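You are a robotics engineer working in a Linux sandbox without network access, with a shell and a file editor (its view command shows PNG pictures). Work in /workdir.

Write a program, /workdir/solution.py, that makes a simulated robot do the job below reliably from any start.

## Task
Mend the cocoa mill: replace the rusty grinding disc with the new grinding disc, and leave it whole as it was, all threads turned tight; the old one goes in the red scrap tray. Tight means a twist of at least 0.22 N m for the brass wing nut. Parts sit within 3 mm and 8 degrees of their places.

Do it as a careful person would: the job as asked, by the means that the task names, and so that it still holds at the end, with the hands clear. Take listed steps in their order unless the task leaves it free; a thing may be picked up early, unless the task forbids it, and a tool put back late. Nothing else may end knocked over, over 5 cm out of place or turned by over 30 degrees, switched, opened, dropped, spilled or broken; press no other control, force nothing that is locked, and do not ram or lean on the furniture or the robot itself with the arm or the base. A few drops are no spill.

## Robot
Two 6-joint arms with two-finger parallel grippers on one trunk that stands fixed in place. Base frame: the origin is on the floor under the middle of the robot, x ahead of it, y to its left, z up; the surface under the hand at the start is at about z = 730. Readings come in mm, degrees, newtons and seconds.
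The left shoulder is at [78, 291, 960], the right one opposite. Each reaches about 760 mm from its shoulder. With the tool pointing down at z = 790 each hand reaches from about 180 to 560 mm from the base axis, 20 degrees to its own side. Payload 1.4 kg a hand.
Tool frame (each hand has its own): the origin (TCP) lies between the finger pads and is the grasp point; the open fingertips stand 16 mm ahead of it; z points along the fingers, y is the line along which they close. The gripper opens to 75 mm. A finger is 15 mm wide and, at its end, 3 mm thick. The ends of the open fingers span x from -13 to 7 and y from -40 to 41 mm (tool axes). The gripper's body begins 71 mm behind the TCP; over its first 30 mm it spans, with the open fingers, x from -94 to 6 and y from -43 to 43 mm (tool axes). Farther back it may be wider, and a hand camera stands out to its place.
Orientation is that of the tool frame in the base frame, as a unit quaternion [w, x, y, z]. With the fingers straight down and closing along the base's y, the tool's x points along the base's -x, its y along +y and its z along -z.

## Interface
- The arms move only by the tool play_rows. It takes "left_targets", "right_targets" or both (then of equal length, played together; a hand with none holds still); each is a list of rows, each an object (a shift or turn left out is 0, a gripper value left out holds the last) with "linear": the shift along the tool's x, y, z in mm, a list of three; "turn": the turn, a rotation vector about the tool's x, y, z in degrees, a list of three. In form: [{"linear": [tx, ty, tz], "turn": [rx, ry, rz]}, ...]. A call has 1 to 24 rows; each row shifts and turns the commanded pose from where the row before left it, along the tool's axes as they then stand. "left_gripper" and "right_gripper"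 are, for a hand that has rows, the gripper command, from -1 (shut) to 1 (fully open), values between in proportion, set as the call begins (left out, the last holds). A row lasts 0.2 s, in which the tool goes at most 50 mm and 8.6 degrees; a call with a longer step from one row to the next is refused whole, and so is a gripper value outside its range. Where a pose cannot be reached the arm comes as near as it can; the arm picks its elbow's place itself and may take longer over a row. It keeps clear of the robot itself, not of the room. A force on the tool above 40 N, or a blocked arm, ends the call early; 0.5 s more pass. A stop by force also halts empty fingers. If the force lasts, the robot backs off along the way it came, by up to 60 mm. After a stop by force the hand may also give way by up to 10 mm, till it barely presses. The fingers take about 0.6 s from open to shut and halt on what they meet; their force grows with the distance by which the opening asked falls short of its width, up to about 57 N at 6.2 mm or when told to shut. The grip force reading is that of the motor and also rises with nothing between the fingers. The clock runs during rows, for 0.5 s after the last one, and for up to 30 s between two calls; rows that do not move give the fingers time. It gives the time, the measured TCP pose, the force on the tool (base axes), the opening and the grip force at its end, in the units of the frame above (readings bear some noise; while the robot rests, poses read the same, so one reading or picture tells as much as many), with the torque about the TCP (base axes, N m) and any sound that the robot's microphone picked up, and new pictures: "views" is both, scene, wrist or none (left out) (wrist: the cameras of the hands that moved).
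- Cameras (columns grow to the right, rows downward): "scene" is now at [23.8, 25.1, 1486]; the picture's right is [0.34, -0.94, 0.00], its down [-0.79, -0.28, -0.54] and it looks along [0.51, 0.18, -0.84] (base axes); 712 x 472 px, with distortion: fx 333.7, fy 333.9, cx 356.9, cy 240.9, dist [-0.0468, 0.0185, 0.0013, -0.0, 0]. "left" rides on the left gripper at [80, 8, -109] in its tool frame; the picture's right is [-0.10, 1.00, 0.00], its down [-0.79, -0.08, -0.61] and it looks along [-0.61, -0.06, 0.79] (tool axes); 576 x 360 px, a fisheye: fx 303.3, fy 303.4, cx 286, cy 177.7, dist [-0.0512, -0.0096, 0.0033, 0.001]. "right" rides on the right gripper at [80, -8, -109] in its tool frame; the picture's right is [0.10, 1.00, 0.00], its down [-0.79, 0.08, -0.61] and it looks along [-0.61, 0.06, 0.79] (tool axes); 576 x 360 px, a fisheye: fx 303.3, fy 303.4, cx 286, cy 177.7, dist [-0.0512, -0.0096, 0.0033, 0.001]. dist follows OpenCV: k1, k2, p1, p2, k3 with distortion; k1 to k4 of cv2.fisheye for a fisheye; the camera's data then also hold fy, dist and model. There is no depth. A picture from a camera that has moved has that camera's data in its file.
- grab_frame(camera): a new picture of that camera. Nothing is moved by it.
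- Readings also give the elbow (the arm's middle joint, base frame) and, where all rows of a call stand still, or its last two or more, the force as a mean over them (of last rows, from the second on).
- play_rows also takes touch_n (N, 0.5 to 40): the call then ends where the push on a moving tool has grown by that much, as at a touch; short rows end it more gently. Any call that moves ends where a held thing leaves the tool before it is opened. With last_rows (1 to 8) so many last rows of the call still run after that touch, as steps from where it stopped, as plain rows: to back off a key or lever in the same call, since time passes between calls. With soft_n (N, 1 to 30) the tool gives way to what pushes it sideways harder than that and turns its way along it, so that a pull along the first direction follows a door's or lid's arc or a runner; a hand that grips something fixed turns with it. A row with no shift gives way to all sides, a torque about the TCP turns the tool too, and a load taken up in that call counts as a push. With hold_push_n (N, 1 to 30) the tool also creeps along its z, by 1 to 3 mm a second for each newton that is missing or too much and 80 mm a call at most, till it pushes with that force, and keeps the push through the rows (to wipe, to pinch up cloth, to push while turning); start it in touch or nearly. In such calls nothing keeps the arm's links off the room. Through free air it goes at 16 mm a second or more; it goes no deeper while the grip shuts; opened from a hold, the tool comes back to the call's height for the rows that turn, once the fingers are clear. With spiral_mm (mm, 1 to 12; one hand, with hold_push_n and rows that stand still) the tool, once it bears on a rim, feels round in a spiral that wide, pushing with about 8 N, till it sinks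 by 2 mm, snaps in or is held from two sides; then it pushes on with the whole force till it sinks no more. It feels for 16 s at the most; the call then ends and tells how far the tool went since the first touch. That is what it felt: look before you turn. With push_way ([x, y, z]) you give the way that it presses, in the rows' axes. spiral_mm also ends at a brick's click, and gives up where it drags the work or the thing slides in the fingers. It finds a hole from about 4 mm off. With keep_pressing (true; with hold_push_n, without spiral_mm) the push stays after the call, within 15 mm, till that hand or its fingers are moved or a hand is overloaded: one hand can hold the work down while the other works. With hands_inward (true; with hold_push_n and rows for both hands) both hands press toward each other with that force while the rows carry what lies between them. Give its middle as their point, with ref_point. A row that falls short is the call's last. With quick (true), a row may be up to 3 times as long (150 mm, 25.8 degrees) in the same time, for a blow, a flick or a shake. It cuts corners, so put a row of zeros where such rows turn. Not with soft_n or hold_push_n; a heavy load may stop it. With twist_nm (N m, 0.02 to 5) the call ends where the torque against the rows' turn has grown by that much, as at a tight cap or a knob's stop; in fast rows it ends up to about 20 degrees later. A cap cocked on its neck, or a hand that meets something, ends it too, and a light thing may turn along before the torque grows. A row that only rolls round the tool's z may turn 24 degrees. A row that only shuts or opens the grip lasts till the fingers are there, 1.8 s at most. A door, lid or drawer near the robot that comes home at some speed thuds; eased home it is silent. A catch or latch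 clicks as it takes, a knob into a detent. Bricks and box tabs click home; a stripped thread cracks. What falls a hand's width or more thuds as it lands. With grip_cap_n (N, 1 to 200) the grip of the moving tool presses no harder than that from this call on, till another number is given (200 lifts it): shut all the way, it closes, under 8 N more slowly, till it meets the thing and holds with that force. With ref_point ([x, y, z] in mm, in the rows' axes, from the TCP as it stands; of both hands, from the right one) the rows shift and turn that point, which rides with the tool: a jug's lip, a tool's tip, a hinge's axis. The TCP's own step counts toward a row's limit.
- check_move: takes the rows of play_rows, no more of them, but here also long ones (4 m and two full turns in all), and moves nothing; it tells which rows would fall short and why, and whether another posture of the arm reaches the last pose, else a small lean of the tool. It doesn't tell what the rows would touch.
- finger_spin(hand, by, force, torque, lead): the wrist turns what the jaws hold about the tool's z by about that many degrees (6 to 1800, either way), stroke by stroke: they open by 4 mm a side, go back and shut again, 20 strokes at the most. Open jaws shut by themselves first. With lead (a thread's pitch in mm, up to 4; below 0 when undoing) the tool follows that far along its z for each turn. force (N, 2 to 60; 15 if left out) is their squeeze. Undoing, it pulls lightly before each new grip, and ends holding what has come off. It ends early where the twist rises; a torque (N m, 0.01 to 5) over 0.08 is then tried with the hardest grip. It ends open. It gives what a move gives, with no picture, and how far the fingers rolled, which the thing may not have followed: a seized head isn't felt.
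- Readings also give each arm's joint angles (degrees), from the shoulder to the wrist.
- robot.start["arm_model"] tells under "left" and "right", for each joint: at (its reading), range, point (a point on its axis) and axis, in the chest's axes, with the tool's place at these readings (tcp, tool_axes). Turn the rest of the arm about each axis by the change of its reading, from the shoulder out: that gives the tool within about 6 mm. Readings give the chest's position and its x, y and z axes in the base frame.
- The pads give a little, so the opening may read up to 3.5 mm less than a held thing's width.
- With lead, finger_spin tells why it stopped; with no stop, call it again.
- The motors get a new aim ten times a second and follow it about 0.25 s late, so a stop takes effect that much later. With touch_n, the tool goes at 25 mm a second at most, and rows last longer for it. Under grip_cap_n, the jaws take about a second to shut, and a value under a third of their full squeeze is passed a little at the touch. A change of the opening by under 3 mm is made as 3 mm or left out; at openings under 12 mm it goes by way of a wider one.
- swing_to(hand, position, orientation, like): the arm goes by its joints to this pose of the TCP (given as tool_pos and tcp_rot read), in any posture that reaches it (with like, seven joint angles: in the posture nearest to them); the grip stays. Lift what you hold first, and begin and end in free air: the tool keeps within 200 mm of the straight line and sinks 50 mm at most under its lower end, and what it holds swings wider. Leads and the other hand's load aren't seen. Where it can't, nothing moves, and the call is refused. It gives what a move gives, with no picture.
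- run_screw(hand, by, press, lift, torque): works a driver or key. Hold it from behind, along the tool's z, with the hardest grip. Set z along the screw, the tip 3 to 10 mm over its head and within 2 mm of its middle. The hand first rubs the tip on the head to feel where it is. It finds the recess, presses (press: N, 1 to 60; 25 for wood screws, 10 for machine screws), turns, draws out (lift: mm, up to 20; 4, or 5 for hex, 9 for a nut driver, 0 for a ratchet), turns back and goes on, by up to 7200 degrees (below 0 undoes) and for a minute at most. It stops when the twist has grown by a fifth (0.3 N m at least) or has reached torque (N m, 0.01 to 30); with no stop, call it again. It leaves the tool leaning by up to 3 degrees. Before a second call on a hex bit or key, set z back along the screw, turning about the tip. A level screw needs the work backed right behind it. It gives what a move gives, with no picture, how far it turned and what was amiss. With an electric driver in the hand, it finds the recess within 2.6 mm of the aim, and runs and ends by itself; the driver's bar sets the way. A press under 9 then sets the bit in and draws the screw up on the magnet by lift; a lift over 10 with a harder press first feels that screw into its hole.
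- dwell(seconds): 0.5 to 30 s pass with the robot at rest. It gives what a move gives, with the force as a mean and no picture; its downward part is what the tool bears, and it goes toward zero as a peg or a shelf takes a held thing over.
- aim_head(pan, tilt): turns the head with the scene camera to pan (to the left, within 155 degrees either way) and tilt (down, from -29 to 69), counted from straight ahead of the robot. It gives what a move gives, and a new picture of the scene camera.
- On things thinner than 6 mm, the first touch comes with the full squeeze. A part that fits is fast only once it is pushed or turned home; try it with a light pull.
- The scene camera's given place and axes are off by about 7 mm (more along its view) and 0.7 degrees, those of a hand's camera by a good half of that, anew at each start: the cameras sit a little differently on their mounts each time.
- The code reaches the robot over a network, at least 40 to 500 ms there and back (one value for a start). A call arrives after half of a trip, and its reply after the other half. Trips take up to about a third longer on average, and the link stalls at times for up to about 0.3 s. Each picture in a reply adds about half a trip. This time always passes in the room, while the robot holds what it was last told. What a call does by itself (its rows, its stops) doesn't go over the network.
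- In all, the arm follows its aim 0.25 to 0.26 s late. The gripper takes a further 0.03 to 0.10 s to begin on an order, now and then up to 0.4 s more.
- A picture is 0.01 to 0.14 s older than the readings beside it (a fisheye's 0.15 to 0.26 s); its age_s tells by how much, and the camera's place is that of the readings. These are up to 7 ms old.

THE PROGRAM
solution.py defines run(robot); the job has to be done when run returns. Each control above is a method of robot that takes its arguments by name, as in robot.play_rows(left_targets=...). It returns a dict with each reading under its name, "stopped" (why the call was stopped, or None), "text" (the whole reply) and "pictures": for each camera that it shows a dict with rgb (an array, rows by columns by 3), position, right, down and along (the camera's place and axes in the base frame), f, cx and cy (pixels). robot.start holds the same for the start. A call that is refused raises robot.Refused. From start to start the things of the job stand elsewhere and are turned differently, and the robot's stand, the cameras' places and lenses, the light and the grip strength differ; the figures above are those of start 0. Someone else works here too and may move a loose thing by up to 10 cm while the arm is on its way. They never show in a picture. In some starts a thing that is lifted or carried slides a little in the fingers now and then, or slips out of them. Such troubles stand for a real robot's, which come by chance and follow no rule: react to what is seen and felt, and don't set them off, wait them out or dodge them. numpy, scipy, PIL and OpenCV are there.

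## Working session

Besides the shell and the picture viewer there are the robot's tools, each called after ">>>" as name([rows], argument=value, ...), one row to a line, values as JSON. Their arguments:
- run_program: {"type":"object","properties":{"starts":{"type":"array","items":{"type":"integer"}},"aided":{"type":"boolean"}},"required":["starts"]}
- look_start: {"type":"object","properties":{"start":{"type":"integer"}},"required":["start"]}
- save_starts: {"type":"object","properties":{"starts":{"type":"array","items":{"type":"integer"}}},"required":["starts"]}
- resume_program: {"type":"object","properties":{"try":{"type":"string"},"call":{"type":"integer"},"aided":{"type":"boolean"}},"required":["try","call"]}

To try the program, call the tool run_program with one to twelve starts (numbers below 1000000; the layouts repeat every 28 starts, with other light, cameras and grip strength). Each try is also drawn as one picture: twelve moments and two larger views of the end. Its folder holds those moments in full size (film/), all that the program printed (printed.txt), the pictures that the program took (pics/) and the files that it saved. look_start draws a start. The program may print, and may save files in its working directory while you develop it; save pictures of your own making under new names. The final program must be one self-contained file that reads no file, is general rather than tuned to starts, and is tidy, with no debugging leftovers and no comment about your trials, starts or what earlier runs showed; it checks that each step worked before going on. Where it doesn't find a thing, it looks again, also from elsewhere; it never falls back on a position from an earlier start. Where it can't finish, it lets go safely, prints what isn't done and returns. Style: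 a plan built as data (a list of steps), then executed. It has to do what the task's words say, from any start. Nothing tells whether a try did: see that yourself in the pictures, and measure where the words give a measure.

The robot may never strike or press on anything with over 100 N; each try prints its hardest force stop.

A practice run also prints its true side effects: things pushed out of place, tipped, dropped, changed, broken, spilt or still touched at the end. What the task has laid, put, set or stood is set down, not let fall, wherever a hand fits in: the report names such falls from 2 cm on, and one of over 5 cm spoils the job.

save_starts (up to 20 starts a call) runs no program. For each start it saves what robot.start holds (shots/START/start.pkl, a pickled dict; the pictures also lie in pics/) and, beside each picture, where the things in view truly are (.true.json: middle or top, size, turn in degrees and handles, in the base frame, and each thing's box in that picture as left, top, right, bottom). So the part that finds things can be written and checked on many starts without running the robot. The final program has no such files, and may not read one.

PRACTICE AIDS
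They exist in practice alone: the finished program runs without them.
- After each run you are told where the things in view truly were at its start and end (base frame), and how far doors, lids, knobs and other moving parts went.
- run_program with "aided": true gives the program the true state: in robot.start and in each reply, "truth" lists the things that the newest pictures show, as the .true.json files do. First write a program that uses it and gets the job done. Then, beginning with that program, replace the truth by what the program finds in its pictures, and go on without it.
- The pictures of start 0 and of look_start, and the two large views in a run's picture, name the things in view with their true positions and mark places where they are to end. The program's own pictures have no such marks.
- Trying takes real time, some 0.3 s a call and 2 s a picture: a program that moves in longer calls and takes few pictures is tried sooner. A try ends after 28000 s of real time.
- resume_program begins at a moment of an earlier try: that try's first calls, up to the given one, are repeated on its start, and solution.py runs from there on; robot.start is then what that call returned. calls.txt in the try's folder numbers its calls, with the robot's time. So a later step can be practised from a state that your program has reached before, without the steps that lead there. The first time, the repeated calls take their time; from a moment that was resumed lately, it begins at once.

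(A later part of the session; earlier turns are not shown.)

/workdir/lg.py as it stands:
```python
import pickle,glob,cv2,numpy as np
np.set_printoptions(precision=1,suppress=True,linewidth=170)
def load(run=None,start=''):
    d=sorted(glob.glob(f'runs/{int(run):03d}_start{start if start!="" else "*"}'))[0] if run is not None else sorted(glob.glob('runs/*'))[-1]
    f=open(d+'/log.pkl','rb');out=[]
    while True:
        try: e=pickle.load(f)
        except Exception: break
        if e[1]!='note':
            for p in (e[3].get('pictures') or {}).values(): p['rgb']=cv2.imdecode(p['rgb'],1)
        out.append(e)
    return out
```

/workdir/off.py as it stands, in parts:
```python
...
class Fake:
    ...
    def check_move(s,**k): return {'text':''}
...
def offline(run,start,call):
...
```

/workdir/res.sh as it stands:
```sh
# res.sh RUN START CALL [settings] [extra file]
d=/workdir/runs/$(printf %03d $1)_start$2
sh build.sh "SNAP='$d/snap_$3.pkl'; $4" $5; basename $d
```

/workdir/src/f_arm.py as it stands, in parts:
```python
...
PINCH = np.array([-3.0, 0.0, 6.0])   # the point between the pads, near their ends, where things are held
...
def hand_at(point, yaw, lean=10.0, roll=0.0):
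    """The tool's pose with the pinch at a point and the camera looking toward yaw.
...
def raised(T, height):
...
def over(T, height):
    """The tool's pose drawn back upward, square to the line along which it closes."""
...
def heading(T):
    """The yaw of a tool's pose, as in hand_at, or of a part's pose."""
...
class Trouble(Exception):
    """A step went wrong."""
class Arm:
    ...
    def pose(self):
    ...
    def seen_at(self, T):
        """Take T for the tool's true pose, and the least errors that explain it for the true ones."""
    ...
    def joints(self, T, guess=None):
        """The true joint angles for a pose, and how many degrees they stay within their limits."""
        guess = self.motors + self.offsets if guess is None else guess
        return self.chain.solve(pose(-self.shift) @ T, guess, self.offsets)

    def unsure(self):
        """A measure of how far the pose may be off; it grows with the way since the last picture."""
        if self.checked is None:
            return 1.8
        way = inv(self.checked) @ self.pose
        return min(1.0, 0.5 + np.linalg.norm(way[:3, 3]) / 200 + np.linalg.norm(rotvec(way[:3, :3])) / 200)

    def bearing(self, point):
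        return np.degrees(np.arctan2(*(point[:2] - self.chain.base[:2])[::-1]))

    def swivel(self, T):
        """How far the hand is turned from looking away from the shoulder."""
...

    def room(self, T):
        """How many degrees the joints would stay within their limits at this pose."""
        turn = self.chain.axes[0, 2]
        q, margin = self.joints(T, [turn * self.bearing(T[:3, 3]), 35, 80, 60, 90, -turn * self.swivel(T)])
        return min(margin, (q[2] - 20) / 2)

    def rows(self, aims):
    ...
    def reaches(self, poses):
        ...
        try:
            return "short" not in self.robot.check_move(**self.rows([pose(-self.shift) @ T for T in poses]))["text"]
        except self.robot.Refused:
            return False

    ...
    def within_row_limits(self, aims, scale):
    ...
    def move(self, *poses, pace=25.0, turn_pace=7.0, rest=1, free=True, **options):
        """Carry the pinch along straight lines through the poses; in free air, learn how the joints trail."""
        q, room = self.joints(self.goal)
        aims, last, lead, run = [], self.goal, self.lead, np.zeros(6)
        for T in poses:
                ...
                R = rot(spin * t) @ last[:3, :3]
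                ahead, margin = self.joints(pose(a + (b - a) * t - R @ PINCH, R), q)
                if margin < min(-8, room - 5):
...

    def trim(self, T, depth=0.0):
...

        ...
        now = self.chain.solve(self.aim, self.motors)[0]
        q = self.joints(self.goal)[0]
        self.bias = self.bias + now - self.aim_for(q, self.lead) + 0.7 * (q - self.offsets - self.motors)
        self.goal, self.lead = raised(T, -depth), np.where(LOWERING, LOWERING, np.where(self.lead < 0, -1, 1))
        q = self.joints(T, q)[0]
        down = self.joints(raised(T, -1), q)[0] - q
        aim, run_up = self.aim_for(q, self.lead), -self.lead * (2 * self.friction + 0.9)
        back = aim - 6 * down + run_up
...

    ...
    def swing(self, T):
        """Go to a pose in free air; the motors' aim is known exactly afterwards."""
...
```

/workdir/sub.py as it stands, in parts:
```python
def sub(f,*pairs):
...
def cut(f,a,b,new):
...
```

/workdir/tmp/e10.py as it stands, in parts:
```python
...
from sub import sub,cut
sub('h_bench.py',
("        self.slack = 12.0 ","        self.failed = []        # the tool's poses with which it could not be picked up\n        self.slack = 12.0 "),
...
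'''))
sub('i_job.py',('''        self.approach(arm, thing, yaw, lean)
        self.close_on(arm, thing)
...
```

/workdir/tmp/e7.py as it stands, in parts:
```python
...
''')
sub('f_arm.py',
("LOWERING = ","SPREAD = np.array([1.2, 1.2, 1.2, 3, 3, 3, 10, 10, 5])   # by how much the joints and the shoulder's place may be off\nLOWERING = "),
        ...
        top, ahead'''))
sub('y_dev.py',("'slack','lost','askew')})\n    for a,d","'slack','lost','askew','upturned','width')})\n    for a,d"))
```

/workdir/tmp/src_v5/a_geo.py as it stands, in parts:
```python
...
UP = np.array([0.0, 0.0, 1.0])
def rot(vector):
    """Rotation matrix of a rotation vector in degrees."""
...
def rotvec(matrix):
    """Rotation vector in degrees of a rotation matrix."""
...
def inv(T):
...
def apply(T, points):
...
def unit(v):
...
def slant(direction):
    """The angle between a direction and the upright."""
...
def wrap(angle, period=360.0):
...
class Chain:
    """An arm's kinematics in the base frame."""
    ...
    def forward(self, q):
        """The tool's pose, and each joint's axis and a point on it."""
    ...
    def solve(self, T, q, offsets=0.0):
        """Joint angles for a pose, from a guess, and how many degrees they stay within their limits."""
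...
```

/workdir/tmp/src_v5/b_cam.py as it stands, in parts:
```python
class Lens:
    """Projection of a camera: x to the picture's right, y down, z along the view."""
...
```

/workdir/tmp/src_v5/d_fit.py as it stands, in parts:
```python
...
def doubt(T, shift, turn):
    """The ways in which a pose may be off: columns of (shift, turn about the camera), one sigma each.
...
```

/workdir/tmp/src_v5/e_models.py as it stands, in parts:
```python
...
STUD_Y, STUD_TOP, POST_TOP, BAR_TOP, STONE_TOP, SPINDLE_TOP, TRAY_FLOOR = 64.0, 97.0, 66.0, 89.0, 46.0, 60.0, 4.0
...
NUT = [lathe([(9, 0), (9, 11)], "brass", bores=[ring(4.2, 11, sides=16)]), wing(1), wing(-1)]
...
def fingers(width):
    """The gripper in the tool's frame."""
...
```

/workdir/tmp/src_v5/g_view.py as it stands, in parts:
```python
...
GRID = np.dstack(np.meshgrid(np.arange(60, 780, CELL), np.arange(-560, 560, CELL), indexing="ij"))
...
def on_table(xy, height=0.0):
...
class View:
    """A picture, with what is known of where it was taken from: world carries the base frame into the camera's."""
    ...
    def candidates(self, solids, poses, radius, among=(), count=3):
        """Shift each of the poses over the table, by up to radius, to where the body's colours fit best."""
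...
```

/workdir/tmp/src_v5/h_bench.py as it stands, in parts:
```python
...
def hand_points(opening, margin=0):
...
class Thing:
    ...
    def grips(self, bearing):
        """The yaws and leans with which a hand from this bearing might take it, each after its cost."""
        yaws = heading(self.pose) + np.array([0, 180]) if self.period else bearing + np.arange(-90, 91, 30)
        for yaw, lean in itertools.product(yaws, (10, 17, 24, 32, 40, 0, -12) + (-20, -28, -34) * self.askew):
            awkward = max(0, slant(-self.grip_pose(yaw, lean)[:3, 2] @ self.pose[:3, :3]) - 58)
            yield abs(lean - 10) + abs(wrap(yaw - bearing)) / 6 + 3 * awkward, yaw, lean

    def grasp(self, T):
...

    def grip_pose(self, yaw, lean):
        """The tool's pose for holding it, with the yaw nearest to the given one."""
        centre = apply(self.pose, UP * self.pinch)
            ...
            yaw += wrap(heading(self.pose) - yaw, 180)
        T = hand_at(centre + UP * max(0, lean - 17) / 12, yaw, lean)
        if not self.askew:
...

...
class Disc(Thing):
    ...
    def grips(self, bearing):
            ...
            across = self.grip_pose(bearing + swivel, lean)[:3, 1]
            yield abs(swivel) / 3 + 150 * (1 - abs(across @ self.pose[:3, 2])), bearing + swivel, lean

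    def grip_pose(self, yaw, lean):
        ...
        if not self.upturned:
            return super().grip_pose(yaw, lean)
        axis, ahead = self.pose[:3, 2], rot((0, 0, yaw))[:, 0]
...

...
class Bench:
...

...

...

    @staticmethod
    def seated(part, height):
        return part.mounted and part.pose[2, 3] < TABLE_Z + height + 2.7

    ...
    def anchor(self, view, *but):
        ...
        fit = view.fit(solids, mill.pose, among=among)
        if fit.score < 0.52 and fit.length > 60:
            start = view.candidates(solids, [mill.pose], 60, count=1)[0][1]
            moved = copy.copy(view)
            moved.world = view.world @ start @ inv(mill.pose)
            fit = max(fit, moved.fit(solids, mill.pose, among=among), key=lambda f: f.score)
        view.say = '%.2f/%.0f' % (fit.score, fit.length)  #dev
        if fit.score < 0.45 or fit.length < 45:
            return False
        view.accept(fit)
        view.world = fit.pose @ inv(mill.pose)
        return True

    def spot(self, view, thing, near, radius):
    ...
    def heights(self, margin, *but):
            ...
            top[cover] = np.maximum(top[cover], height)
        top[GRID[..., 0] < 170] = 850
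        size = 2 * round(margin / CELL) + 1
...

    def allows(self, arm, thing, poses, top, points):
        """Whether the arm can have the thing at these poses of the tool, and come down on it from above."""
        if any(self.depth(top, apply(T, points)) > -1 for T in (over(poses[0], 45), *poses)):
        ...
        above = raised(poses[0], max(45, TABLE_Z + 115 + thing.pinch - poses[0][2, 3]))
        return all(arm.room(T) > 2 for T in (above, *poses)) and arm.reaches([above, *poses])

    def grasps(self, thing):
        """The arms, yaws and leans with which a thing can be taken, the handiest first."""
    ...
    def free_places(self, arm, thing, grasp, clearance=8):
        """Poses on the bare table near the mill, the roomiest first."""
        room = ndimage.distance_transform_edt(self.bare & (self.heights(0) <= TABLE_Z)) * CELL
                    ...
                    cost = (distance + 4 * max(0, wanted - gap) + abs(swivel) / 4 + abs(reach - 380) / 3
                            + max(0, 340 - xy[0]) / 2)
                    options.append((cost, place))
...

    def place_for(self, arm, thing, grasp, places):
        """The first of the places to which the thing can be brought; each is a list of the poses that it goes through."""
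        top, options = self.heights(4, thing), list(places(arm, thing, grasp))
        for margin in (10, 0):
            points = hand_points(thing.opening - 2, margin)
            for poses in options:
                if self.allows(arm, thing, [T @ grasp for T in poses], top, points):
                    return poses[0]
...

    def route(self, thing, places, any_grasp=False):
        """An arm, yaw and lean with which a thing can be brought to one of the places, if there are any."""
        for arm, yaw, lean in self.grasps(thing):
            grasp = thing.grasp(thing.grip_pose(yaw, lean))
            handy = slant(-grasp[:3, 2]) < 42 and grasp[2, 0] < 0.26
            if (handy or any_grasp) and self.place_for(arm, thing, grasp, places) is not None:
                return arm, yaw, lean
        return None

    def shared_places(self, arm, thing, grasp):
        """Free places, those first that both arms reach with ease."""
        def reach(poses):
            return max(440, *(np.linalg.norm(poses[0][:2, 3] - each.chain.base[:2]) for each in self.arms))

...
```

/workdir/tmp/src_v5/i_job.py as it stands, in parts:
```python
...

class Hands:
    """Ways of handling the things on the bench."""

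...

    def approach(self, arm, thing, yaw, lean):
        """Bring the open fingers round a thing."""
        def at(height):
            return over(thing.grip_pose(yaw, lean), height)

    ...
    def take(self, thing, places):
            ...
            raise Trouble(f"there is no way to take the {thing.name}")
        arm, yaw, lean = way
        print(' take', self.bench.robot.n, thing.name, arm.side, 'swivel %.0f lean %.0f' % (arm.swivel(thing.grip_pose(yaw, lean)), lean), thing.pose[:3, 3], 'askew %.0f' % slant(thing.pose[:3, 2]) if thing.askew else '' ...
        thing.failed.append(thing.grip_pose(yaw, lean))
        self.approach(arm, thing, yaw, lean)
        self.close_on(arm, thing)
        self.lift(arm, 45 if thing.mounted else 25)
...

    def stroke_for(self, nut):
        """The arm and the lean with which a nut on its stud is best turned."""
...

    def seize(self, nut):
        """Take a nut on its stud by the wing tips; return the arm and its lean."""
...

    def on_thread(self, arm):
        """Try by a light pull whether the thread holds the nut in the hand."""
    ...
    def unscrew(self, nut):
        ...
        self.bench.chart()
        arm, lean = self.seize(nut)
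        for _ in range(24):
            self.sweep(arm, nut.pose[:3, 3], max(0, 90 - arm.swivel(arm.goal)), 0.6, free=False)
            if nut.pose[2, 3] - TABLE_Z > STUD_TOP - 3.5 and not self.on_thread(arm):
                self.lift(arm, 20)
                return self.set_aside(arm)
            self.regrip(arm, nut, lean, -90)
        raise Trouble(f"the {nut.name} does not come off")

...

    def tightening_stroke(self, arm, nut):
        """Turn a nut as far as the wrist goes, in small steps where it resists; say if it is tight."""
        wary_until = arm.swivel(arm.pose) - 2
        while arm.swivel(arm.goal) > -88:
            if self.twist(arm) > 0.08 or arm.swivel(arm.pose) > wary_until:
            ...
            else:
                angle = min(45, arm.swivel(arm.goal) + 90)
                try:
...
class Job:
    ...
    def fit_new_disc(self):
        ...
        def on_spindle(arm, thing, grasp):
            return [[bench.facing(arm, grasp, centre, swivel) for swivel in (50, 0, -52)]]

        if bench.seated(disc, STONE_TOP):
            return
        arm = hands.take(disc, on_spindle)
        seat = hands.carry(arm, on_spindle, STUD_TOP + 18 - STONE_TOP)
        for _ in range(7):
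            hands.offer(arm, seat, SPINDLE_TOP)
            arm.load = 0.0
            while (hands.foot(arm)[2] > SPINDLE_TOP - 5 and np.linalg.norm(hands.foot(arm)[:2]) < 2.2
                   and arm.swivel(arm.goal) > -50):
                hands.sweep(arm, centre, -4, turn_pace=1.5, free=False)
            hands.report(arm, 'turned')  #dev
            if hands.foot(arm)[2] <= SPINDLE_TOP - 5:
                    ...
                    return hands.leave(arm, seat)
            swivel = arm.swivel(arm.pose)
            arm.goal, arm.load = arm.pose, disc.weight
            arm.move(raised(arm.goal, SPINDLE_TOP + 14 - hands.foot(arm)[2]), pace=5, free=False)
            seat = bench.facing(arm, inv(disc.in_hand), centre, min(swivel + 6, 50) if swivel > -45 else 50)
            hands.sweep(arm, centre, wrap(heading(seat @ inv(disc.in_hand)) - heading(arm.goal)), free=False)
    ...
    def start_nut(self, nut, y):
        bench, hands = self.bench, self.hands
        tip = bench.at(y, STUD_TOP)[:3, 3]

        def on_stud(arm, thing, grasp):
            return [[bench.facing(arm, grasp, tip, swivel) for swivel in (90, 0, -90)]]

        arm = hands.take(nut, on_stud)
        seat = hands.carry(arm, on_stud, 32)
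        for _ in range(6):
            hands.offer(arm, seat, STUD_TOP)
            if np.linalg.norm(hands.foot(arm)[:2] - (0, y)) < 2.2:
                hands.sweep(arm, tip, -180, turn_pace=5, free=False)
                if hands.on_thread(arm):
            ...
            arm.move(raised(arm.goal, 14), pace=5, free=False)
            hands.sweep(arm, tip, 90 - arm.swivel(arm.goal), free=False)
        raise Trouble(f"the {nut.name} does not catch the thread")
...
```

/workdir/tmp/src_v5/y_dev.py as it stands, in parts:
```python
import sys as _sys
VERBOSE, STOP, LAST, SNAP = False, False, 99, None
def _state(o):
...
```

>>> resume_program(try="031_start22", call=686, aided=true)

```text
start 22: the program ran to its end; ended at 1469 s after 126 calls; force stops 0; side effects: none; picture: runs/033_start22/film.png
truly, at the start (base frame, mm): new grinding disc middle [532.0, -217.0, 742.0], turned 143.0 degrees; mill bridge middle [390.0, -89.0, 819.0], turned -90.0 degrees; brass wing nut middle [390.0, -25.0, 830.0], turned -90.0 degrees; brass wing nut middle [390.0, -153.0, 830.0], turned -90.0 degrees; rusty grinding disc middle [390.0, -89.0, 788.0], turned -90.0 degrees; red scrap tray top [390.0, 86.0, 734.0], turned -90.0 degrees; red scrap tray middle [390.0, 86.0, 741.0], turned -90.0 degrees; quince paste middle [290.0, -319.0, 739.0], turned 174.0 degrees; amaranth bar middle [430.0, -329.0, 739.0], turned -173.0 degrees; pink gift box left inner wall middle [320.0, -396.0, 731.0], turned to 0.0 degrees (shut 90.0, open 0.0); pink gift box left wall top middle [320.0, -424.0, 731.0], turned to 0.0 degrees (shut 90.0, open 0.0); pink gift box left outer wall middle [320.0, -452.0, 731.0], turned to -0.0 degrees (shut 90.0, open 0.0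); pink gift box left front ear middle [242.0, -457.0, 731.0], turned to -0.0 degrees (shut 90.0, open 0.0); pink gift box left back ear middle [398.0, -457.0, 731.0], turned to 0.0 degrees (shut 90.0, open 0.0); pink gift box left lid wing middle [480.0, -467.0, 731.0], turned to 0.0 degrees (shut 90.0, open 0.0)
truly, at the end (base frame, mm): new grinding disc middle [390.0, -89.0, 788.0], turned -177.0 degrees; mill bridge middle [390.0, -88.0, 819.0], turned -90.0 degrees; brass wing nut middle [390.0, -25.0, 830.0], turned -87.0 degrees; brass wing nut middle [273.0, -59.0, 741.0], turned -20.0 degrees; rusty grinding disc middle [390.0, 87.0, 746.0], turned -74.0 degrees; red scrap tray top [390.0, 86.0, 734.0], turned -90.0 degrees; quince paste middle [290.0, -319.0, 739.0], turned 174.0 degrees; pink gift box left inner wall middle [320.0, -396.0, 731.0], turned to 0.0 degrees (shut 90.0, open 0.0); amaranth bar middle [430.0, -329.0, 739.0], turned -173.0 degrees; pink gift box left wall top middle [320.0, -424.0, 731.0], turned to 0.0 degrees (shut 90.0, open 0.0); pink gift box left front ear middle [242.0, -457.0, 731.0], turned to -0.0 degrees (shut 90.0, open 0.0); red scrap tray middle [390.0, 86.0, 741.0], turned -90.0 degrees; pink gift box left outer wall middle [320.0, -452.0, 731.0], turned to -0.0 degrees (shut 90.0, open 0.0); pink gift box left back ear middle [398.0, -457.0, 731.0], turned to 0.0 degrees (shut 90.0, open 0.0); pink gift box front wall middle [241.0, -564.0, 731.0], turned to 0.0 degrees (shut 90.0, open 0.0); pink gift box left lid wing middle [480.0, -467.0, 731.0], turned to 0.0 degrees (shut 90.0, open 0.0)
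truly, parts that move: pink gift box left inner wall turns from 90 (shut) to 0 (open) degrees: 0 at the start, 0 to 0 on the way, 0 at the end; pink gift box left wall top turns from 90 (shut) to 0 (open) degrees: 0 at the start, 0 to 0 on the way, 0 at the end; pink gift box left outer wall turns from 90 (shut) to 0 (open) degrees: -0 at the start, -0 to -0 on the way, -0 at the end; pink gift box left front ear turns from 90 (shut) to 0 (open) degrees: -0 at the start, -0 to -0 on the way, -0 at the end; pink gift box left back ear turns from 90 (shut) to 0 (open) degrees: 0 at the start, 0 to 0 on the way, 0 at the end; pink gift box left lid wing turns from 90 (shut) to 0 (open) degrees: 0 at the start, 0 to 0 on the way, 0 at the end; pink gift box front wall turns from 90 (shut) to 0 (open) degrees: 0 at the start, 0 to 0 on the way, 0 at the end; pink gift box back wall turns from 90 (shut) to 0 (open) degrees: -0 at the start, -0 to -0 on the way, -0 at the end
The mill z 747:222 790:222 830:206 860:200 890:103 920:103 950:103
The mill y 150:300 -150:222 -220:222
The mill 90 10 8 x 212 model 168 at z 798
The mill 90 10 16 x 203 model 166 at z 803
The mill 0 -12 0 x 162 model 82 at z 864
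The mill 0 -28 0 x 150 model 105 at z 882
The mill 0 -34 0 x 144 model 113 at z 886
The mill 45 -20 0 x 197 model 134 at z 874
The mill 45 -20 16 x 184 model 147 at z 876
The mill 70 -12 16 x 200 model 164 at z 751
The mill 115 10 16 x 225 model 171 at z 838
The mill 135 24 0 x 244 model 171 at z 844
The mill None
The mill clock: 1468.6 | left_tool_pos: [256.3, 398.9, 955.3] | left_tcp_rot: [0.086, -0.171, 0.981, 0.016] | left_contact_force: [-0.7, -0.6, -0.2] |
The mill rist_torque: [-0.03, 0.0, -0.02] | left_width: 75.0 | left_gripper_force: 0.2 | left_joint angles: [-26.2, -10.9, 0.0, 119.1, 61.9, 89.0, -6.
The mill ft_elbow: [32.9, 286.9, 1218.9] | right_tool_pos: [198.5, -151.8, 854.7] | right_tcp_rot: [0.074, -0.272, 0.959, 0.027] | right_contact_force
The mill is mended.
```

```bash
cd /workdir && python3 - <<'E'
from sub import *
sub('f_arm.py',
('''        return self.chain.solve(pose(-self.shift) @ T, guess, self.offsets)
''','''        return self.chain.solve(pose(-self.shift) @ T, guess, self.offsets)

    def reaching(self, T, guess=None):
        """The same, with the hand leant away from the shoulder as far as it takes to get there."""
        point = apply(T, PINCH)
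        axis = unit(np.cross(point - self.chain.base, UP))
        for lean in range(20):
            q, margin = self.joints(pose(point, axis * lean) @ pose(-point) @ T, guess)
            if margin > 1 and q[2] > 20:
                return q, margin
        return self.joints(T, guess)
'''),
('''    def room(self, T):
        """How many degrees the joints would stay within their limits at this pose."""
        turn = self.chain.axes[0, 2]
        q, margin = self.joints(T, [turn * self.bearing(T[:3, 3]), 35, 80, 60, 90, -turn * self.swivel(T)])
        return min(margin, (q[2] - 20) / 2)
''','''    def posture(self, T):
        """The joint angles and their margin for a pose, wherever the arm now is."""
        turn = self.chain.axes[0, 2]
        return self.joints(T, [turn * self.bearing(T[:3, 3]), 35, 80, 60, 90, -turn * self.swivel(T)])

    def room(self, T):
        """How many degrees the joints would stay within their limits at this pose."""
        q, margin = self.posture(T)
        return min(margin, (q[2] - 20) / 2)
'''),
('''        try:
            return "short" not in self.robot.check_move(**self.rows([pose(-self.shift) @ T for T in poses]))["text"]
''','''        aims = [self.chain.forward(self.posture(T)[0] - self.offsets)[0] for T in poses]
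        try:
            return "short" not in self.robot.check_move(**self.rows(aims))["text"]
'''),
("        q, room = self.joints(self.goal)\n","        q, room = self.reaching(self.goal)\n"),
("ahead, margin = self.joints(pose(a","ahead, margin = self.reaching(pose(a"),
("        q = self.joints(self.goal)[0]\n","        q = self.reaching(self.goal)[0]\n"),
('''        q = self.joints(T, q)[0]
        down = self.joints(raised(T, -1), q)[0] - q
''','''        q, margin = self.reaching(T, q)
        if margin < -8:
            raise Trouble("a pose is out of reach")
        down = self.chain.solve(raised(self.chain.forward(q)[0], -1), q)[0] - q
'''))
sub('h_bench.py',
('''        """The yaws and leans with which a hand from this bearing might take it, each after its cost."""
        yaws = heading(self.pose) + np.array([0, 180]) if self.period else bearing + np.arange(-90, 91, 30)
        for yaw, lean in itertools.product(yaws, (10, 17, 24, 32, 40, 0, -12) + (-20, -28, -34) * self.askew):
            awkward = max(0, slant(-self.grip_pose(yaw, lean)[:3, 2] @ self.pose[:3, :3]) - 58)
            yield abs(lean - 10) + abs(wrap(yaw - bearing)) / 6 + 3 * awkward, yaw, lean
''','''        """The yaws, leans and rolls with which a hand from this bearing might take it, each after its cost."""
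        yaws = heading(self.pose) + np.array([0, 180]) if self.period else bearing + np.arange(-90, 91, 30)
        rolls = (0, 8, -8, 16, -16) if self.solids is NUT and not self.askew else (0,)
        for yaw, lean, roll in itertools.product(yaws, (10, 17, 24, 32, 40, 0, -12, -20, -28, -34), rolls):
            awkward = max(0, slant(-self.grip_pose(yaw, lean)[:3, 2] @ self.pose[:3, :3]) - 58)
            yield abs(lean - 10) + abs(wrap(yaw - bearing)) / 6 + 3 * (awkward + abs(roll)), (yaw, lean, roll)
'''),
('''    def grip_pose(self, yaw, lean):
        """The tool's pose for holding it''','''    def grip_pose(self, yaw, lean, roll=0):
        """The tool's pose for holding it'''),
("T = hand_at(centre + UP * max(0, lean - 17) / 12, yaw, lean)","T = hand_at(centre + UP * (max(0, abs(lean) - 17) / 12 + abs(roll) / 6), yaw, lean, roll)"),
("150 * (1 - abs(across @ self.pose[:3, 2])), bearing + swivel, lean\n","150 * (1 - abs(across @ self.pose[:3, 2])), (bearing + swivel, lean, 0)\n"),
('''    def grip_pose(self, yaw, lean):
        """For the rim''','''    def grip_pose(self, yaw, lean, roll=0):
        """For the rim'''),
("return super().grip_pose(yaw, lean)","return super().grip_pose(yaw, lean, roll)"),
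('''        if fit.score < 0.52 and fit.length > 60:
            start = view.candidates(solids, [mill.pose], 60, count=1)[0][1]
            moved = copy.copy(view)
            moved.world = view.world @ start @ inv(mill.pose)
            fit = max(fit, moved.fit(solids, mill.pose, among=among), key=lambda f: f.score)
''','''        if fit.score < 0.52 and fit.length > 60:
            starts = [view.candidates(solids, [mill.pose], 60, count=1)[0][1]]
            starts += [pose(20 * rot((0, 0, yaw))[:, 0]) @ mill.pose for yaw in range(0, 360, 60)]
            for start in starts:
                moved = copy.copy(view)
                moved.world = view.world @ start @ inv(mill.pose)
                other = moved.fit(solids, mill.pose, among=among)
                if other.score > max(fit.score + 0.02, 0.5) and other.length > 0.6 * fit.length:
                    fit = other
                if fit.score > 0.56:
                    break
'''),
("top[GRID[..., 0] < 170] = 850","top[GRID[..., 0] < 160] = 850"),
('''                            + max(0, 340 - xy[0]) / 2)''','''                            + 2 * max(0, 325 - xy[0]) + 2 * max(0, reach - 470))'''),
('''        """Poses on the bare table near the mill, the roomiest first."""''','''        """Poses on the bare table near the mill, those first that are roomy and well within reach."""'''))
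cut('h_bench.py','    def grasps(self, thing):','    @staticmethod\n    def facing','''    def grips(self, thing, top):
        """The arms and the grips with which a thing might be taken, the handiest first."""
        centre, bulk, options = apply(thing.pose, UP * thing.pinch), hand_points(thing.opening - 2, 10), []
        for arm in self.arms:
            distance = np.linalg.norm(centre[:2] - arm.chain.base[:2])
            for cost, grip in thing.grips(arm.bearing(centre)):
                T = thing.grip_pose(*grip)
                cramped = np.clip(self.depth(top, apply(T, bulk)) + 1, 0, 10)
                failures = sum(np.linalg.norm(rotvec(T[:3, :3] @ F[:3, :3].T)) < 12 for F in thing.failed)
                options.append((cost + distance / 12 + 5 * cramped + 15 * failures, arm, grip))
        return [option[1:] for option in sorted(options, key=lambda option: option[0])]

''')
cut('h_bench.py','    def route(self','    def shared_places','''    def route(self, thing, places, any_grasp=False):
        """An arm and a grip with which a thing can be brought to one of the places, if there are any."""
        top, points = self.heights(4, thing), hand_points(thing.opening - 2)
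        for arm, grip in self.grips(thing, top):
            T = thing.grip_pose(*grip)
            grasp = thing.grasp(T)
            handy = slant(-grasp[:3, 2]) < 42 and grasp[2, 0] < 0.26 and not grip[2]
            if ((handy or any_grasp) and self.allows(arm, thing, [T], top, points)
                    and self.place_for(arm, thing, grasp, places) is not None):
                return arm, grip
        return None

''')
sub('i_job.py',
('''    def approach(self, arm, thing, yaw, lean):''','''    def approach(self, arm, thing, grip):'''),
("return over(thing.grip_pose(yaw, lean), height)","return over(thing.grip_pose(*grip), height)"),
("        arm, yaw, lean = way\n","        arm, grip = way\n"),
("'swivel %.0f lean %.0f' % (arm.swivel(thing.grip_pose(yaw, lean)), lean)","'swivel %.0f lean %.0f roll %.0f' % (arm.swivel(thing.grip_pose(*grip)), *grip[1:])"),
('''        thing.failed.append(thing.grip_pose(yaw, lean))
        self.approach(arm, thing, yaw, lean)
''','''        thing.failed.append(thing.grip_pose(*grip))
        self.approach(arm, thing, grip)
'''))
E
cat sub.py; grep -n "joints(\|\.grasps\|grip_pose(yaw" src/[a-w]_*.py | cut -c1-150
```

```text
def sub(f,*pairs):
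    s=open('/workdir/src/'+f).read()
    for a,b in pairs:
        assert s.count(a)==1,(f,a,s.count(a))
        s=s.replace(a,b)
    open('/workdir/src/'+f,'w').write(s)
def cut(f,a,b,new):
    s=open('/workdir/src/'+f).read()
    assert s.count(a)==1,(f,a,s.count(a))
    i=s.index(a);j=s.index(b,i+1) if b else len(s)
    open('/workdir/src/'+f,'w').write(s[:i]+new+s[j:])
src/f_arm.py:95:    def joints(self, T, guess=None):
src/f_arm.py:105:            q, margin = self.joints(pose(point, axis * lean) @ pose(-point) @ T, guess)
src/f_arm.py:108:        return self.joints(T, guess)
src/f_arm.py:127:        return self.joints(T, [turn * self.bearing(T[:3, 3]), 35, 80, 60, 90, -turn * self.swivel(T)])
src/h_bench.py:77:            awkward = max(0, slant(-self.grip_pose(yaw, lean)[:3, 2] @ self.pose[:3, :3]) - 58)
src/h_bench.py:152:            return super().grip_pose(yaw, lean, roll)
```

```bash
cd /workdir && python3 - <<'E'
from sub import *
sub('h_bench.py',("max(0, abs(lean) - 17) / 12","max(0, lean - 17) / 12"))
sub('i_job.py',('''class Hands:
    """Ways of handling''','''class Turning:
    """How a wing nut on its stud is turned: by the wing tips, in strokes of half a turn; way is 1 to undo it, else -1.

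    On a far stud the hand has to be rolled away from the shoulder, and is rolled over midway."""

    def __init__(self, arms, nut, stud, way):
        self.nut, self.way = nut, way
        point = stud + UP * (nut.pinch + 10)

        def merit(arm, lean, roll):
            poses = [hand_at(point, arm.bearing(point) + 90 * side, lean, -side * roll) for side in (-1, 0, 1)]
            distance = np.linalg.norm(point[:2] - arm.chain.base[:2])
            return min(12, *map(arm.room, poses)) - abs(lean - 10) / 10 - distance / 20 - 3 * bool(roll) - roll / 2

        options = itertools.product(arms, (5, 10, 15, 20), (0, 4, 8, 12))
        self.arm, self.lean, self.roll = max(options, key=lambda option: merit(*option))

    def stroke(self):
        """The grip for the nut as it now stands, and the swivel at which that stroke ends."""
        bearing, way = self.arm.bearing(self.nut.pose[:3, 3]), self.way
        swivel = wrap(heading(self.nut.pose) - bearing + 10 * way, 180) - 10 * way
        if self.roll and swivel * way < -10:
            return (bearing + swivel, self.lean, way * self.roll), 15 * way
        return (bearing + swivel, self.lean, -way * self.roll), 90 * way


class Hands:
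    """Ways of handling'''))
cut('i_job.py','    def stroke_for(self, nut):','    @staticmethod\n    def sweep','')
cut('i_job.py','    def seize(self, nut):','    def on_thread','''    def seize(self, nut, way):
        """Take a nut on its stud by the wing tips; return the way of turning it and the swivel at the stroke's end."""
        turning = Turning(self.bench.arms, nut, on_table(nut.pose[:2, 3], STUD_TOP), way)
        print('  turning', self.bench.robot.n, turning.arm.side, turning.lean, turning.roll)  #dev
        for other in self.bench.arms:
            if other is not turning.arm:
                self.bench.rest(other)
        grip, end = turning.stroke()
        self.approach(turning.arm, nut, grip)
        self.close_on(turning.arm, nut)
        return turning, end

    def regrip(self, turning):
        """Let go of a nut on its stud, turn back and take it again; return the swivel at the stroke's end."""
        arm, nut = turning.arm, turning.nut
        self.let_go(arm)
        arm.goal = arm.pose
        grip, end = turning.stroke()
        back = arm.swivel(nut.grip_pose(*grip)) - arm.swivel(arm.goal)
        self.sweep(arm, nut.pose[:3, 3], back, 2, turn_pace=15, quick=True, rest=2)
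        if turning.roll:
            arm.move(pose(arm.pinch - apply(nut.grip_pose(*grip), PINCH)) @ nut.grip_pose(*grip), turn_pace=4)
        self.settle(arm, lambda: nut.grip_pose(*grip), nut, within=2, rounds=2)
        self.close_on(arm, nut)
        arm.goal = nut.grip_pose(*grip)
        return end

''')
sub('i_job.py',('''        arm, lean = self.seize(nut)
        for _ in range(24):
            self.sweep(arm, nut.pose[:3, 3], max(0, 90 - arm.swivel(arm.goal)), 0.6, free=False)
''','''        turning, end = self.seize(nut, 1)
        arm = turning.arm
        for _ in range(40):
            self.sweep(arm, nut.pose[:3, 3], max(0, end - arm.swivel(arm.goal)), 0.6, free=False)
'''),
("            self.regrip(arm, nut, lean, -90)\n","            end = self.regrip(turning)\n"),
('''    def tightening_stroke(self, arm, nut):
        """Turn a nut as far as the wrist goes, in''','''    def tightening_stroke(self, arm, nut, end):
        """Turn a nut till the hand's swivel is end, in'''),
("while arm.swivel(arm.goal) > -88:","while arm.swivel(arm.goal) > end + 2:"),
("angle = min(45, arm.swivel(arm.goal) + 90)","angle = min(45, arm.swivel(arm.goal) - end)"),
('''        arm, lean = self.seize(nut)
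        for _ in range(24):
            if self.tightening_stroke(arm, nut):
                self.release(arm)
                return self.look(arm, nut)
            self.regrip(arm, nut, lean, 90)
''','''        turning, end = self.seize(nut, -1)
        for _ in range(40):
            if self.tightening_stroke(turning.arm, nut, end):
                self.release(turning.arm)
                return self.look(turning.arm, nut)
            end = self.regrip(turning)
'''),
('''            return [[bench.facing(arm, grasp, centre, swivel) for swivel in (50, 0, -52)]]

''','''            return [[bench.facing(arm, grasp, centre, swivel) for swivel in (50, 0, -52)]]

        def on_tip():
            foot = hands.foot(arm)
            return foot[2] > SPINDLE_TOP - 5 and np.linalg.norm(foot[:2]) < 2.2

'''),
('''        seat = hands.carry(arm, on_spindle, STUD_TOP + 18 - STONE_TOP)
''','''        seat, begun_at = hands.carry(arm, on_spindle, STUD_TOP + 18 - STONE_TOP), 50
'''),
('''            while (hands.foot(arm)[2] > SPINDLE_TOP - 5 and np.linalg.norm(hands.foot(arm)[:2]) < 2.2
                   and arm.swivel(arm.goal) > -50):
                hands.sweep(arm, centre, -4, turn_pace=1.5, free=False)
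''','''            while on_tip() and arm.swivel(arm.goal) > -50:
                hands.sweep(arm, centre, -4, turn_pace=1.5, free=False)
                if not on_tip():
                    hands.look(arm)
'''),
("hands.report(arm, 'turned')  #dev","hands.report(arm, 'turned', False)  #dev"),
("            swivel = arm.swivel(arm.pose)\n","            begun_at = min(arm.swivel(arm.pose) + 6, begun_at - 2) if arm.swivel(arm.pose) > -45 else 50\n"),
("centre, min(swivel + 6, 50) if swivel > -45 else 50)","centre, begun_at)"),
('''        tip = bench.at(y, STUD_TOP)[:3, 3]

        def on_stud(arm, thing, grasp):
            return [[bench.facing(arm, grasp, tip, swivel) for swivel in (90, 0, -90)]]

        arm = hands.take(nut, on_stud)
        seat = hands.carry(arm, on_stud, 32)
''','''        tip = bench.at(y, STUD_TOP)[:3, 3]
        turner = Turning(bench.arms, nut, tip, -1).arm

        def on_stud(arm, thing, grasp):
            spans = SPANS if arm is turner else (90,)  #dev
            return [[bench.facing(arm, grasp, tip, side * span) for side in (1, 0, -1)] for span in spans]

        arm = hands.take(nut, on_stud)
        seat = hands.carry(arm, on_stud, 32)
        span = arm.swivel(seat @ inv(nut.in_hand))
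'''),
("hands.sweep(arm, tip, -180, turn_pace=5, free=False)","hands.sweep(arm, tip, -2 * span, turn_pace=5, free=False)"),
("hands.sweep(arm, tip, 90 - arm.swivel(arm.goal), free=False)","hands.sweep(arm, tip, span - arm.swivel(arm.goal), free=False)"))
sub('y_dev.py',("VERBOSE, STOP","SPANS=(90,70,50)\nVERBOSE, STOP"))
E
cat > t33.py <<'E'
from off import *
np.set_printoptions(precision=1,suppress=True,linewidth=170)
job=offline(31,27,12);b=job.bench
for x in (340,390,440,490,510):
  for my in (-139,-89,-39,11,61):
    out=[]
    for y in (my+64,my-64):
        t=Turning(b.arms,b.nuts[0],np.array([x+4,y,827.]),1);out.append('%s lean %d roll %d'%(t.arm.side,t.lean,t.roll))
    print(x,my,*out,sep=' | ')
# anchor on 24/571
job=offline(31,24,377);b=job.bench;L=load(31,24)
note=[e for e in L if e[0]==571 and e[1]=='note'][0][3]
for t in b.things: t.pose=note['poses'][t.name]
b.old.mounted=False
arm=b.arms[1];pic=[e for e in L if e[0]==571 and e[1]=='grab_frame'][0][3]['pictures']['right']
b.new.in_hand=inv(arm.mount)@note['world']@b.new.pose
view=View(pic,Lens(pic),note['world'],doubt(arm.mount@pose((-20,0,-60)),4,1.5),[(fingers(29.3),arm.mount),(b.new.solids,note['world']@b.new.pose)])
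import time;t0=time.time();print(b.anchor(view),view.say,time.time()-t0,apply(inv(view.world)@arm.mount,PINCH)-apply(inv(note['world'])@arm.mount,PINCH),rotvec((inv(view.world)@note['world'])[:3,:3]))
E
python3 t33.py
```

```text
340 | -139 | right lean 10 roll 0 | right lean 10 roll 0
340 | -89 | right lean 10 roll 0 | right lean 10 roll 0
340 | -39 | left lean 10 roll 0 | right lean 10 roll 0
340 | 11 | left lean 10 roll 0 | right lean 10 roll 0
340 | 61 | left lean 10 roll 0 | right lean 10 roll 0
390 | -139 | right lean 10 roll 0 | right lean 10 roll 0
390 | -89 | right lean 10 roll 0 | right lean 10 roll 0
390 | -39 | left lean 10 roll 0 | right lean 10 roll 0
390 | 11 | left lean 10 roll 0 | right lean 10 roll 0
390 | 61 | left lean 10 roll 0 | right lean 10 roll 0
440 | -139 | right lean 10 roll 0 | right lean 10 roll 0
440 | -89 | right lean 10 roll 0 | right lean 10 roll 0
440 | -39 | left lean 10 roll 0 | right lean 10 roll 0
440 | 11 | left lean 10 roll 0 | right lean 10 roll 0
440 | 61 | left lean 10 roll 0 | right lean 10 roll 0
490 | -139 | right lean 10 roll 0 | right lean 10 roll 0
490 | -89 | right lean 15 roll 4 | right lean 10 roll 0
490 | -39 | left lean 15 roll 4 | right lean 10 roll 0
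490 | 11 | left lean 10 roll 0 | right lean 10 roll 0
490 | 61 | left lean 10 roll 0 | right lean 20 roll 8
510 | -139 | right lean 15 roll 4 | right lean 10 roll 0
510 | -89 | right lean 20 roll 8 | right lean 10 roll 0
510 | -39 | left lean 20 roll 8 | right lean 10 roll 0
510 | 11 | left lean 15 roll 4 | right lean 15 roll 4
510 | 61 | left lean 10 roll 0 | right lean 20 roll 12
True 0.60/203 1.4292373657226562 [-13.7  -9.4 -20.1] [-1.8  2.5  0.2]
```

```bash
cd /workdir && cat > t34.py <<'E'
from off import *
np.set_printoptions(precision=1,suppress=True,linewidth=170)
job=offline(31,24,377);b=job.bench;L=load(31,24);arm=b.arms[1]
for c in (403,420,430,435,567,570,572):
    e=[e for e in L if e[0]==c and e[1]=='play_rows'][0][3]
    arm.take(e);q=np.array(e['right_joint angles'])[Chain.USED]
    print(c,q,arm.motors,(arm.chain.forward(arm.motors)[0]-arm.read)[:3,3],(arm.chain.forward(q)[0]-arm.read)[:3,3])
print(e['text'][-300:])
E
python3 t34.py
```

```text
403 [ 40.5  48.7  59.2  52.9  67.8 -47.5] [ 40.5  48.9  59.   53.1  67.8 -47.5] [-0. -0. -0.] [ 0.2 -0.3  0.2]
420 [ 40.7  50.4  69.9  38.2  68.3 -43.2] [ 40.7  50.4  69.9  38.1  68.3 -43.2] [ 0. -0.  0.] [-0.4 -0.1  0.2]
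430 [42.9 46.1 78.4 26.7 83.7 -2.8] [42.9 46.  78.6 26.6 83.6 -2.8] [0. 0. 0.] [0.3 0.1 0. ]
435 [44.2 46.5 78.1 27.5 92.4 16.8] [44.3 46.6 78.  27.5 92.4 16.8] [-0. -0. -0.] [ 0.2 -0.6  0. ]
567 [27.6 37.9 99.8 28.7 86.9  2.9] [27.6 37.9 99.9 28.6 86.9  2.9] [-0. -0.  0.] [0.3 0.  0.5]
570 [ 45.   64.   27.6  75.1  79.7 -45.9] [ 45.   63.8  28.1  74.7  79.7 -45.9] [0. 0. 0.] [-0.2 -0.   0.2]
572 [ 45.   64.   26.9  75.6  79.7 -46. ] [ 45.   64.   27.   75.6  79.6 -46. ] [0. 0. 0.] [0.2 0.2 0.8]
49.3
right_joint angles: [45.0, 64.0, 0.0, 26.9, 75.6, 79.7, -46.0]
right_elbow: [241.9, -118.2, 1075.7]
right joints allow a turn about the tool's z of: [0.0, -70.0]
chest position: [0.1, -0.0, 960.3]
chest axes: [[1.0, 0.0, -0.0001], [0.0, 1.0, 0.0], [0.0001, 0.0, 1.0]]
head pan, tilt: [0.0, 55.9]
```

```bash
cd /workdir && cat > t35.py <<'E'
from off import *
np.set_printoptions(precision=1,suppress=True,linewidth=170)
job=offline(31,24,377);b=job.bench;L=load(31,24);arm=b.arms[1]
last=None
for e in L:
    if e[1] in('play_rows','swing_to'): last=e[3]
    if e[1]=='note' and e[2]=='look' and e[3]['side']=='right' and (380<e[0]<410 or 525<e[0]<572):
        k=e[3];arm.take(last);arm.goal=arm.pose;arm.seen_at(inv(k['world'])@k['X'])
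        print(e[0],k['say'],arm.offsets,arm.shift,k['jump'],arm.pinch,arm.motors.round(0))
E
python3 t35.py | cut -c1-200
cat > t36.py <<'E'
from lg import *
import numpy as np,glob,re
J=[]
for d in sorted(glob.glob('runs/03[01]_start*')):
    r,s=map(int,re.findall(r'\d+',d))
    for e in load(r,s):
        if e[1]=='note' and e[2]=='look':
            j=e[3]['jump']
            if np.linalg.norm(j)>13: print(d[5:],e[0],e[3]['say'],np.round(j))
E
python3 t36.py
```

```text
388 0.60/166 new disc 0.65 [ 0.3  0.5 -0.   3.3  3.3 -2.2] [17.4  8.6  0.9] [2.7 7.6 1.4] [587.  -84.5 796.1] [22. 57. 61. 34. 86.  3.]
390 0.55/141 new disc 0.53 [ 0.5  0.5 -0.1  3.1  3.2 -2.2] [16.3  9.7  0.5] [-0.6  3.7  0.3] [582.6 -89.1 764. ] [21. 59. 66. 28. 87.  2.]
392 0.56/123 new disc 0.54 [ 0.5  0.5 -0.1  3.3  3.3 -2.2] [17.1 10.1  0.5] [ 0.1  0.1 -0.2] [583.7 -96.3 760.5] [20. 59. 66. 28. 86.  2.]
394 0.59/91 new disc 0.49 [ 0.4  0.5 -0.1  3.1  3.1 -2.8] [17.2  8.4  0.4] [ 1.3 -2.   0.3] [586.6 -97.5 748.9] [20. 60. 66. 26. 86.  2.]
396 0.63/97 new disc 0.50 [ 0.4  0.5 -0.   3.6  3.1 -2. ] [17.   8.9  0.6] [-2.3 -0.3 -0.5] [585.3 -96.6 749.2] [21. 60. 67. 25. 87.  3.]
398 0.59/93 new disc 0.50 [ 0.4  0.5 -0.1  3.1  3.  -2.8] [17.1  8.2  0.4] [2.  0.2 0.5] [586.7 -94.5 749.3] [21. 60. 66. 26. 87.  2.]
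401 0.53/130 held 0.62 [ 0.5  0.6  0.   2.8  3.5 -3. ] [15.   8.1  0. ] [-1.5 -0.9 -1.9] [583.6 -96.9 761.2] [21. 59. 65. 29. 87.  2.]
405 0.65/142 held 0.58 [ 0.2  0.7  0.2  3.7  4.1 -2.5] [14.5  8.7  1.2] [-1.5 -5.8 -0.9] [444.9  59.3 864.8] [ 41.  49.  59.  52.  68. -48.]
407 0.65/189 held 0.61 [ 0.1  0.6  0.2  3.7  4.  -2.7] [14.4  8.1  1. ] [ 0.4 -0.5  0.2] [447.2  63.5 840.6] [ 41.  50.  63.  47.  68. -48.]
409 0.64/283 held 0.62 [ 0.2  0.6  0.1  3.8  4.2 -2.6] [14.3  8.9  0.9] [-0.4  0.5 -0. ] [445.6  64.4 816.3] [ 41.  51.  66.  42.  67. -48.]
526 0.68/380 held 0.68 [ 0.   0.6  0.   3.5  3.4 -2.7] [12.3  9.9  0.7] [ 0.4 -0.5  1. ] [448.5  59.4 809.4] [43. 46. 79. 25. 86.  1.]
527 0.68/380 held 0.67 [ 0.   0.6  0.   3.5  3.4 -2.7] [12.3  9.9  0.7] [ 0. -0.  0.] [448.5  59.4 809.4] [43. 46. 79. 25. 86.  1.]
532 0.70/334 held 0.65 [ 0.1  0.9  0.2  3.2  3.6 -2.7] [12.3 10.3  0.1] [-0.6  0.1 -3.6] [448.6  58.2 821.2] [42. 45. 76. 30. 83. -6.]
535 0.61/466 held 0.53 [ 0.3  0.6 -0.2  3.8  3.9 -2.3] [16.2  9.   1.2] [ 4.9 -0.   4.8] [ 426.8 -112.8  799.1] [26. 35. 99. 32. 90. 21.]
559 0.61/219 new disc 0.57 [ 0.   0.7 -0.2  3.5  3.3 -2.6] [18.2  5.6  0.6] [-0.6 -2.3 -4.2] [ 418.9 -118.1  787.2] [ 27.  34. 103.  29.  86.   2.]
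561 0.61/162 new disc 0.52 [ 0.   0.6 -0.2  3.1  3.5 -2.4] [16.5  6.1  0.3] [-0.   1.4  0.2] [ 417.6 -113.7  759.3] [ 28.  38. 103.  25.  87.   4.]
563 0.62/163 new disc 0.54 [ 0.   0.6 -0.2  3.   3.3 -2.5] [16.1  5.6  0.2] [-0.3 -0.1 -0.1] [ 420.4 -113.4  760.3] [ 28.  39. 102.  26.  87.   3.]
565 0.60/145 new disc 0.54 [ 0.1  0.6 -0.2  3.1  3.5 -2.2] [15.5  6.2  0.1] [-0.6  0.5 -0. ] [ 420.7 -112.9  747.4] [ 28.  41. 102.  24.  87.   3.]
568 0.58/260 held 0.61 [ 0.2  0.5 -0.2  4.1  4.5 -2.3] [15.5  7.6  1.3] [-2.3 -2.7  2.2] [ 423.7 -113.4  776.8] [ 28.  38. 100.  29.  87.   3.]
571 0.44/194 held 0.56 [-0.1  0.3  0.3  3.8  4.5 -2.5] [14.1  9.1  2.1] [0. 0. 0.] [449.5  64.8 877.6] [ 45.  64.  28.  75.  80. -46.]
030_start15 18 0.62/628 first wing nut 0.75 [29. 14. -2.]
030_start15 170 0.65/501 second wing nut 0.76 [27. -2. -4.]
030_start17 167 0.66/607 second wing nut 0.78 [ -3. -13.  -3.]
030_start18 18 0.67/660 first wing nut 0.78 [-1. 17. -1.]
031_start23 18 0.64/613 first wing nut 0.79 [  8. -20.  -4.]
031_start24 168 0.65/615 second wing nut 0.78 [  8. -10.  -4.]
031_start25 18 0.62/596 first wing nut 0.79 [  5. -17.  -5.]
```

```bash
cd /workdir && python3 - <<'E'
from sub import *
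sub('h_bench.py',
('''    def allows(self, arm, thing, poses, top, points):
        """Whether the arm can have the thing at these poses of the tool, and come down on it from above."""''',
'''    def allows(self, arm, thing, poses, top, points, spare):
        """Whether the arm can come down on a thing and have it at these poses of the tool, with degrees to spare."""'''),
("all(arm.room(T) > 2 for T in (above, *poses))","all(arm.room(T) > spare for T in (above, *poses))"),
("    def place_for(self, arm, thing, grasp, places):","    def place_for(self, arm, thing, grasp, places, spares=(7, 0)):"),
('''        for margin in (10, 0):
''','''        for spare, margin in itertools.product(spares, (10, 0)):
'''),
("[T @ grasp for T in poses], top, points):","[T @ grasp for T in poses], top, points, spare):"),
("        for arm, grip in self.grips(thing, top):","        for spare, (arm, grip) in itertools.product((9, 2), self.grips(thing, top)):"),
('''self.allows(arm, thing, [T], top, points)
                    and self.place_for(arm, thing, grasp, places) is not None):''','''self.allows(arm, thing, [T], top, points, min(spare, 5))
                    and self.place_for(arm, thing, grasp, places, [spare]) is not None):'''))
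E
cat > src/x12.py <<'E'
def probe(job):
    b=job.bench
    arm=b.arms[1];b.rest(arm);b.rest(b.arms[0])
    T=hand_at((260,-150,800),90,0);b.travel(arm,T)
    r=b.robot.play_rows(**arm.rows(arm.within_row_limits([hand_at((180,-150,800),90,0)],1)))
    t=r['text'];print('The mill',r['stopped'],r['right_tool_pos'])
    for l in t.split('\n'):
        if not l.startswith(('left_','right_','chest','head','clock')): print('The mill',l[:140]);print('The mill',l[140:280])
    arm.take(r);arm.swing(hand_at((300,-150,880),60,0))
PLAN[9:]=[('probe',probe)]
E
sh res.sh 31 22 686 "STOP=False;SPANS=(50,)" src/x12.py
```

```text
031_start22
```

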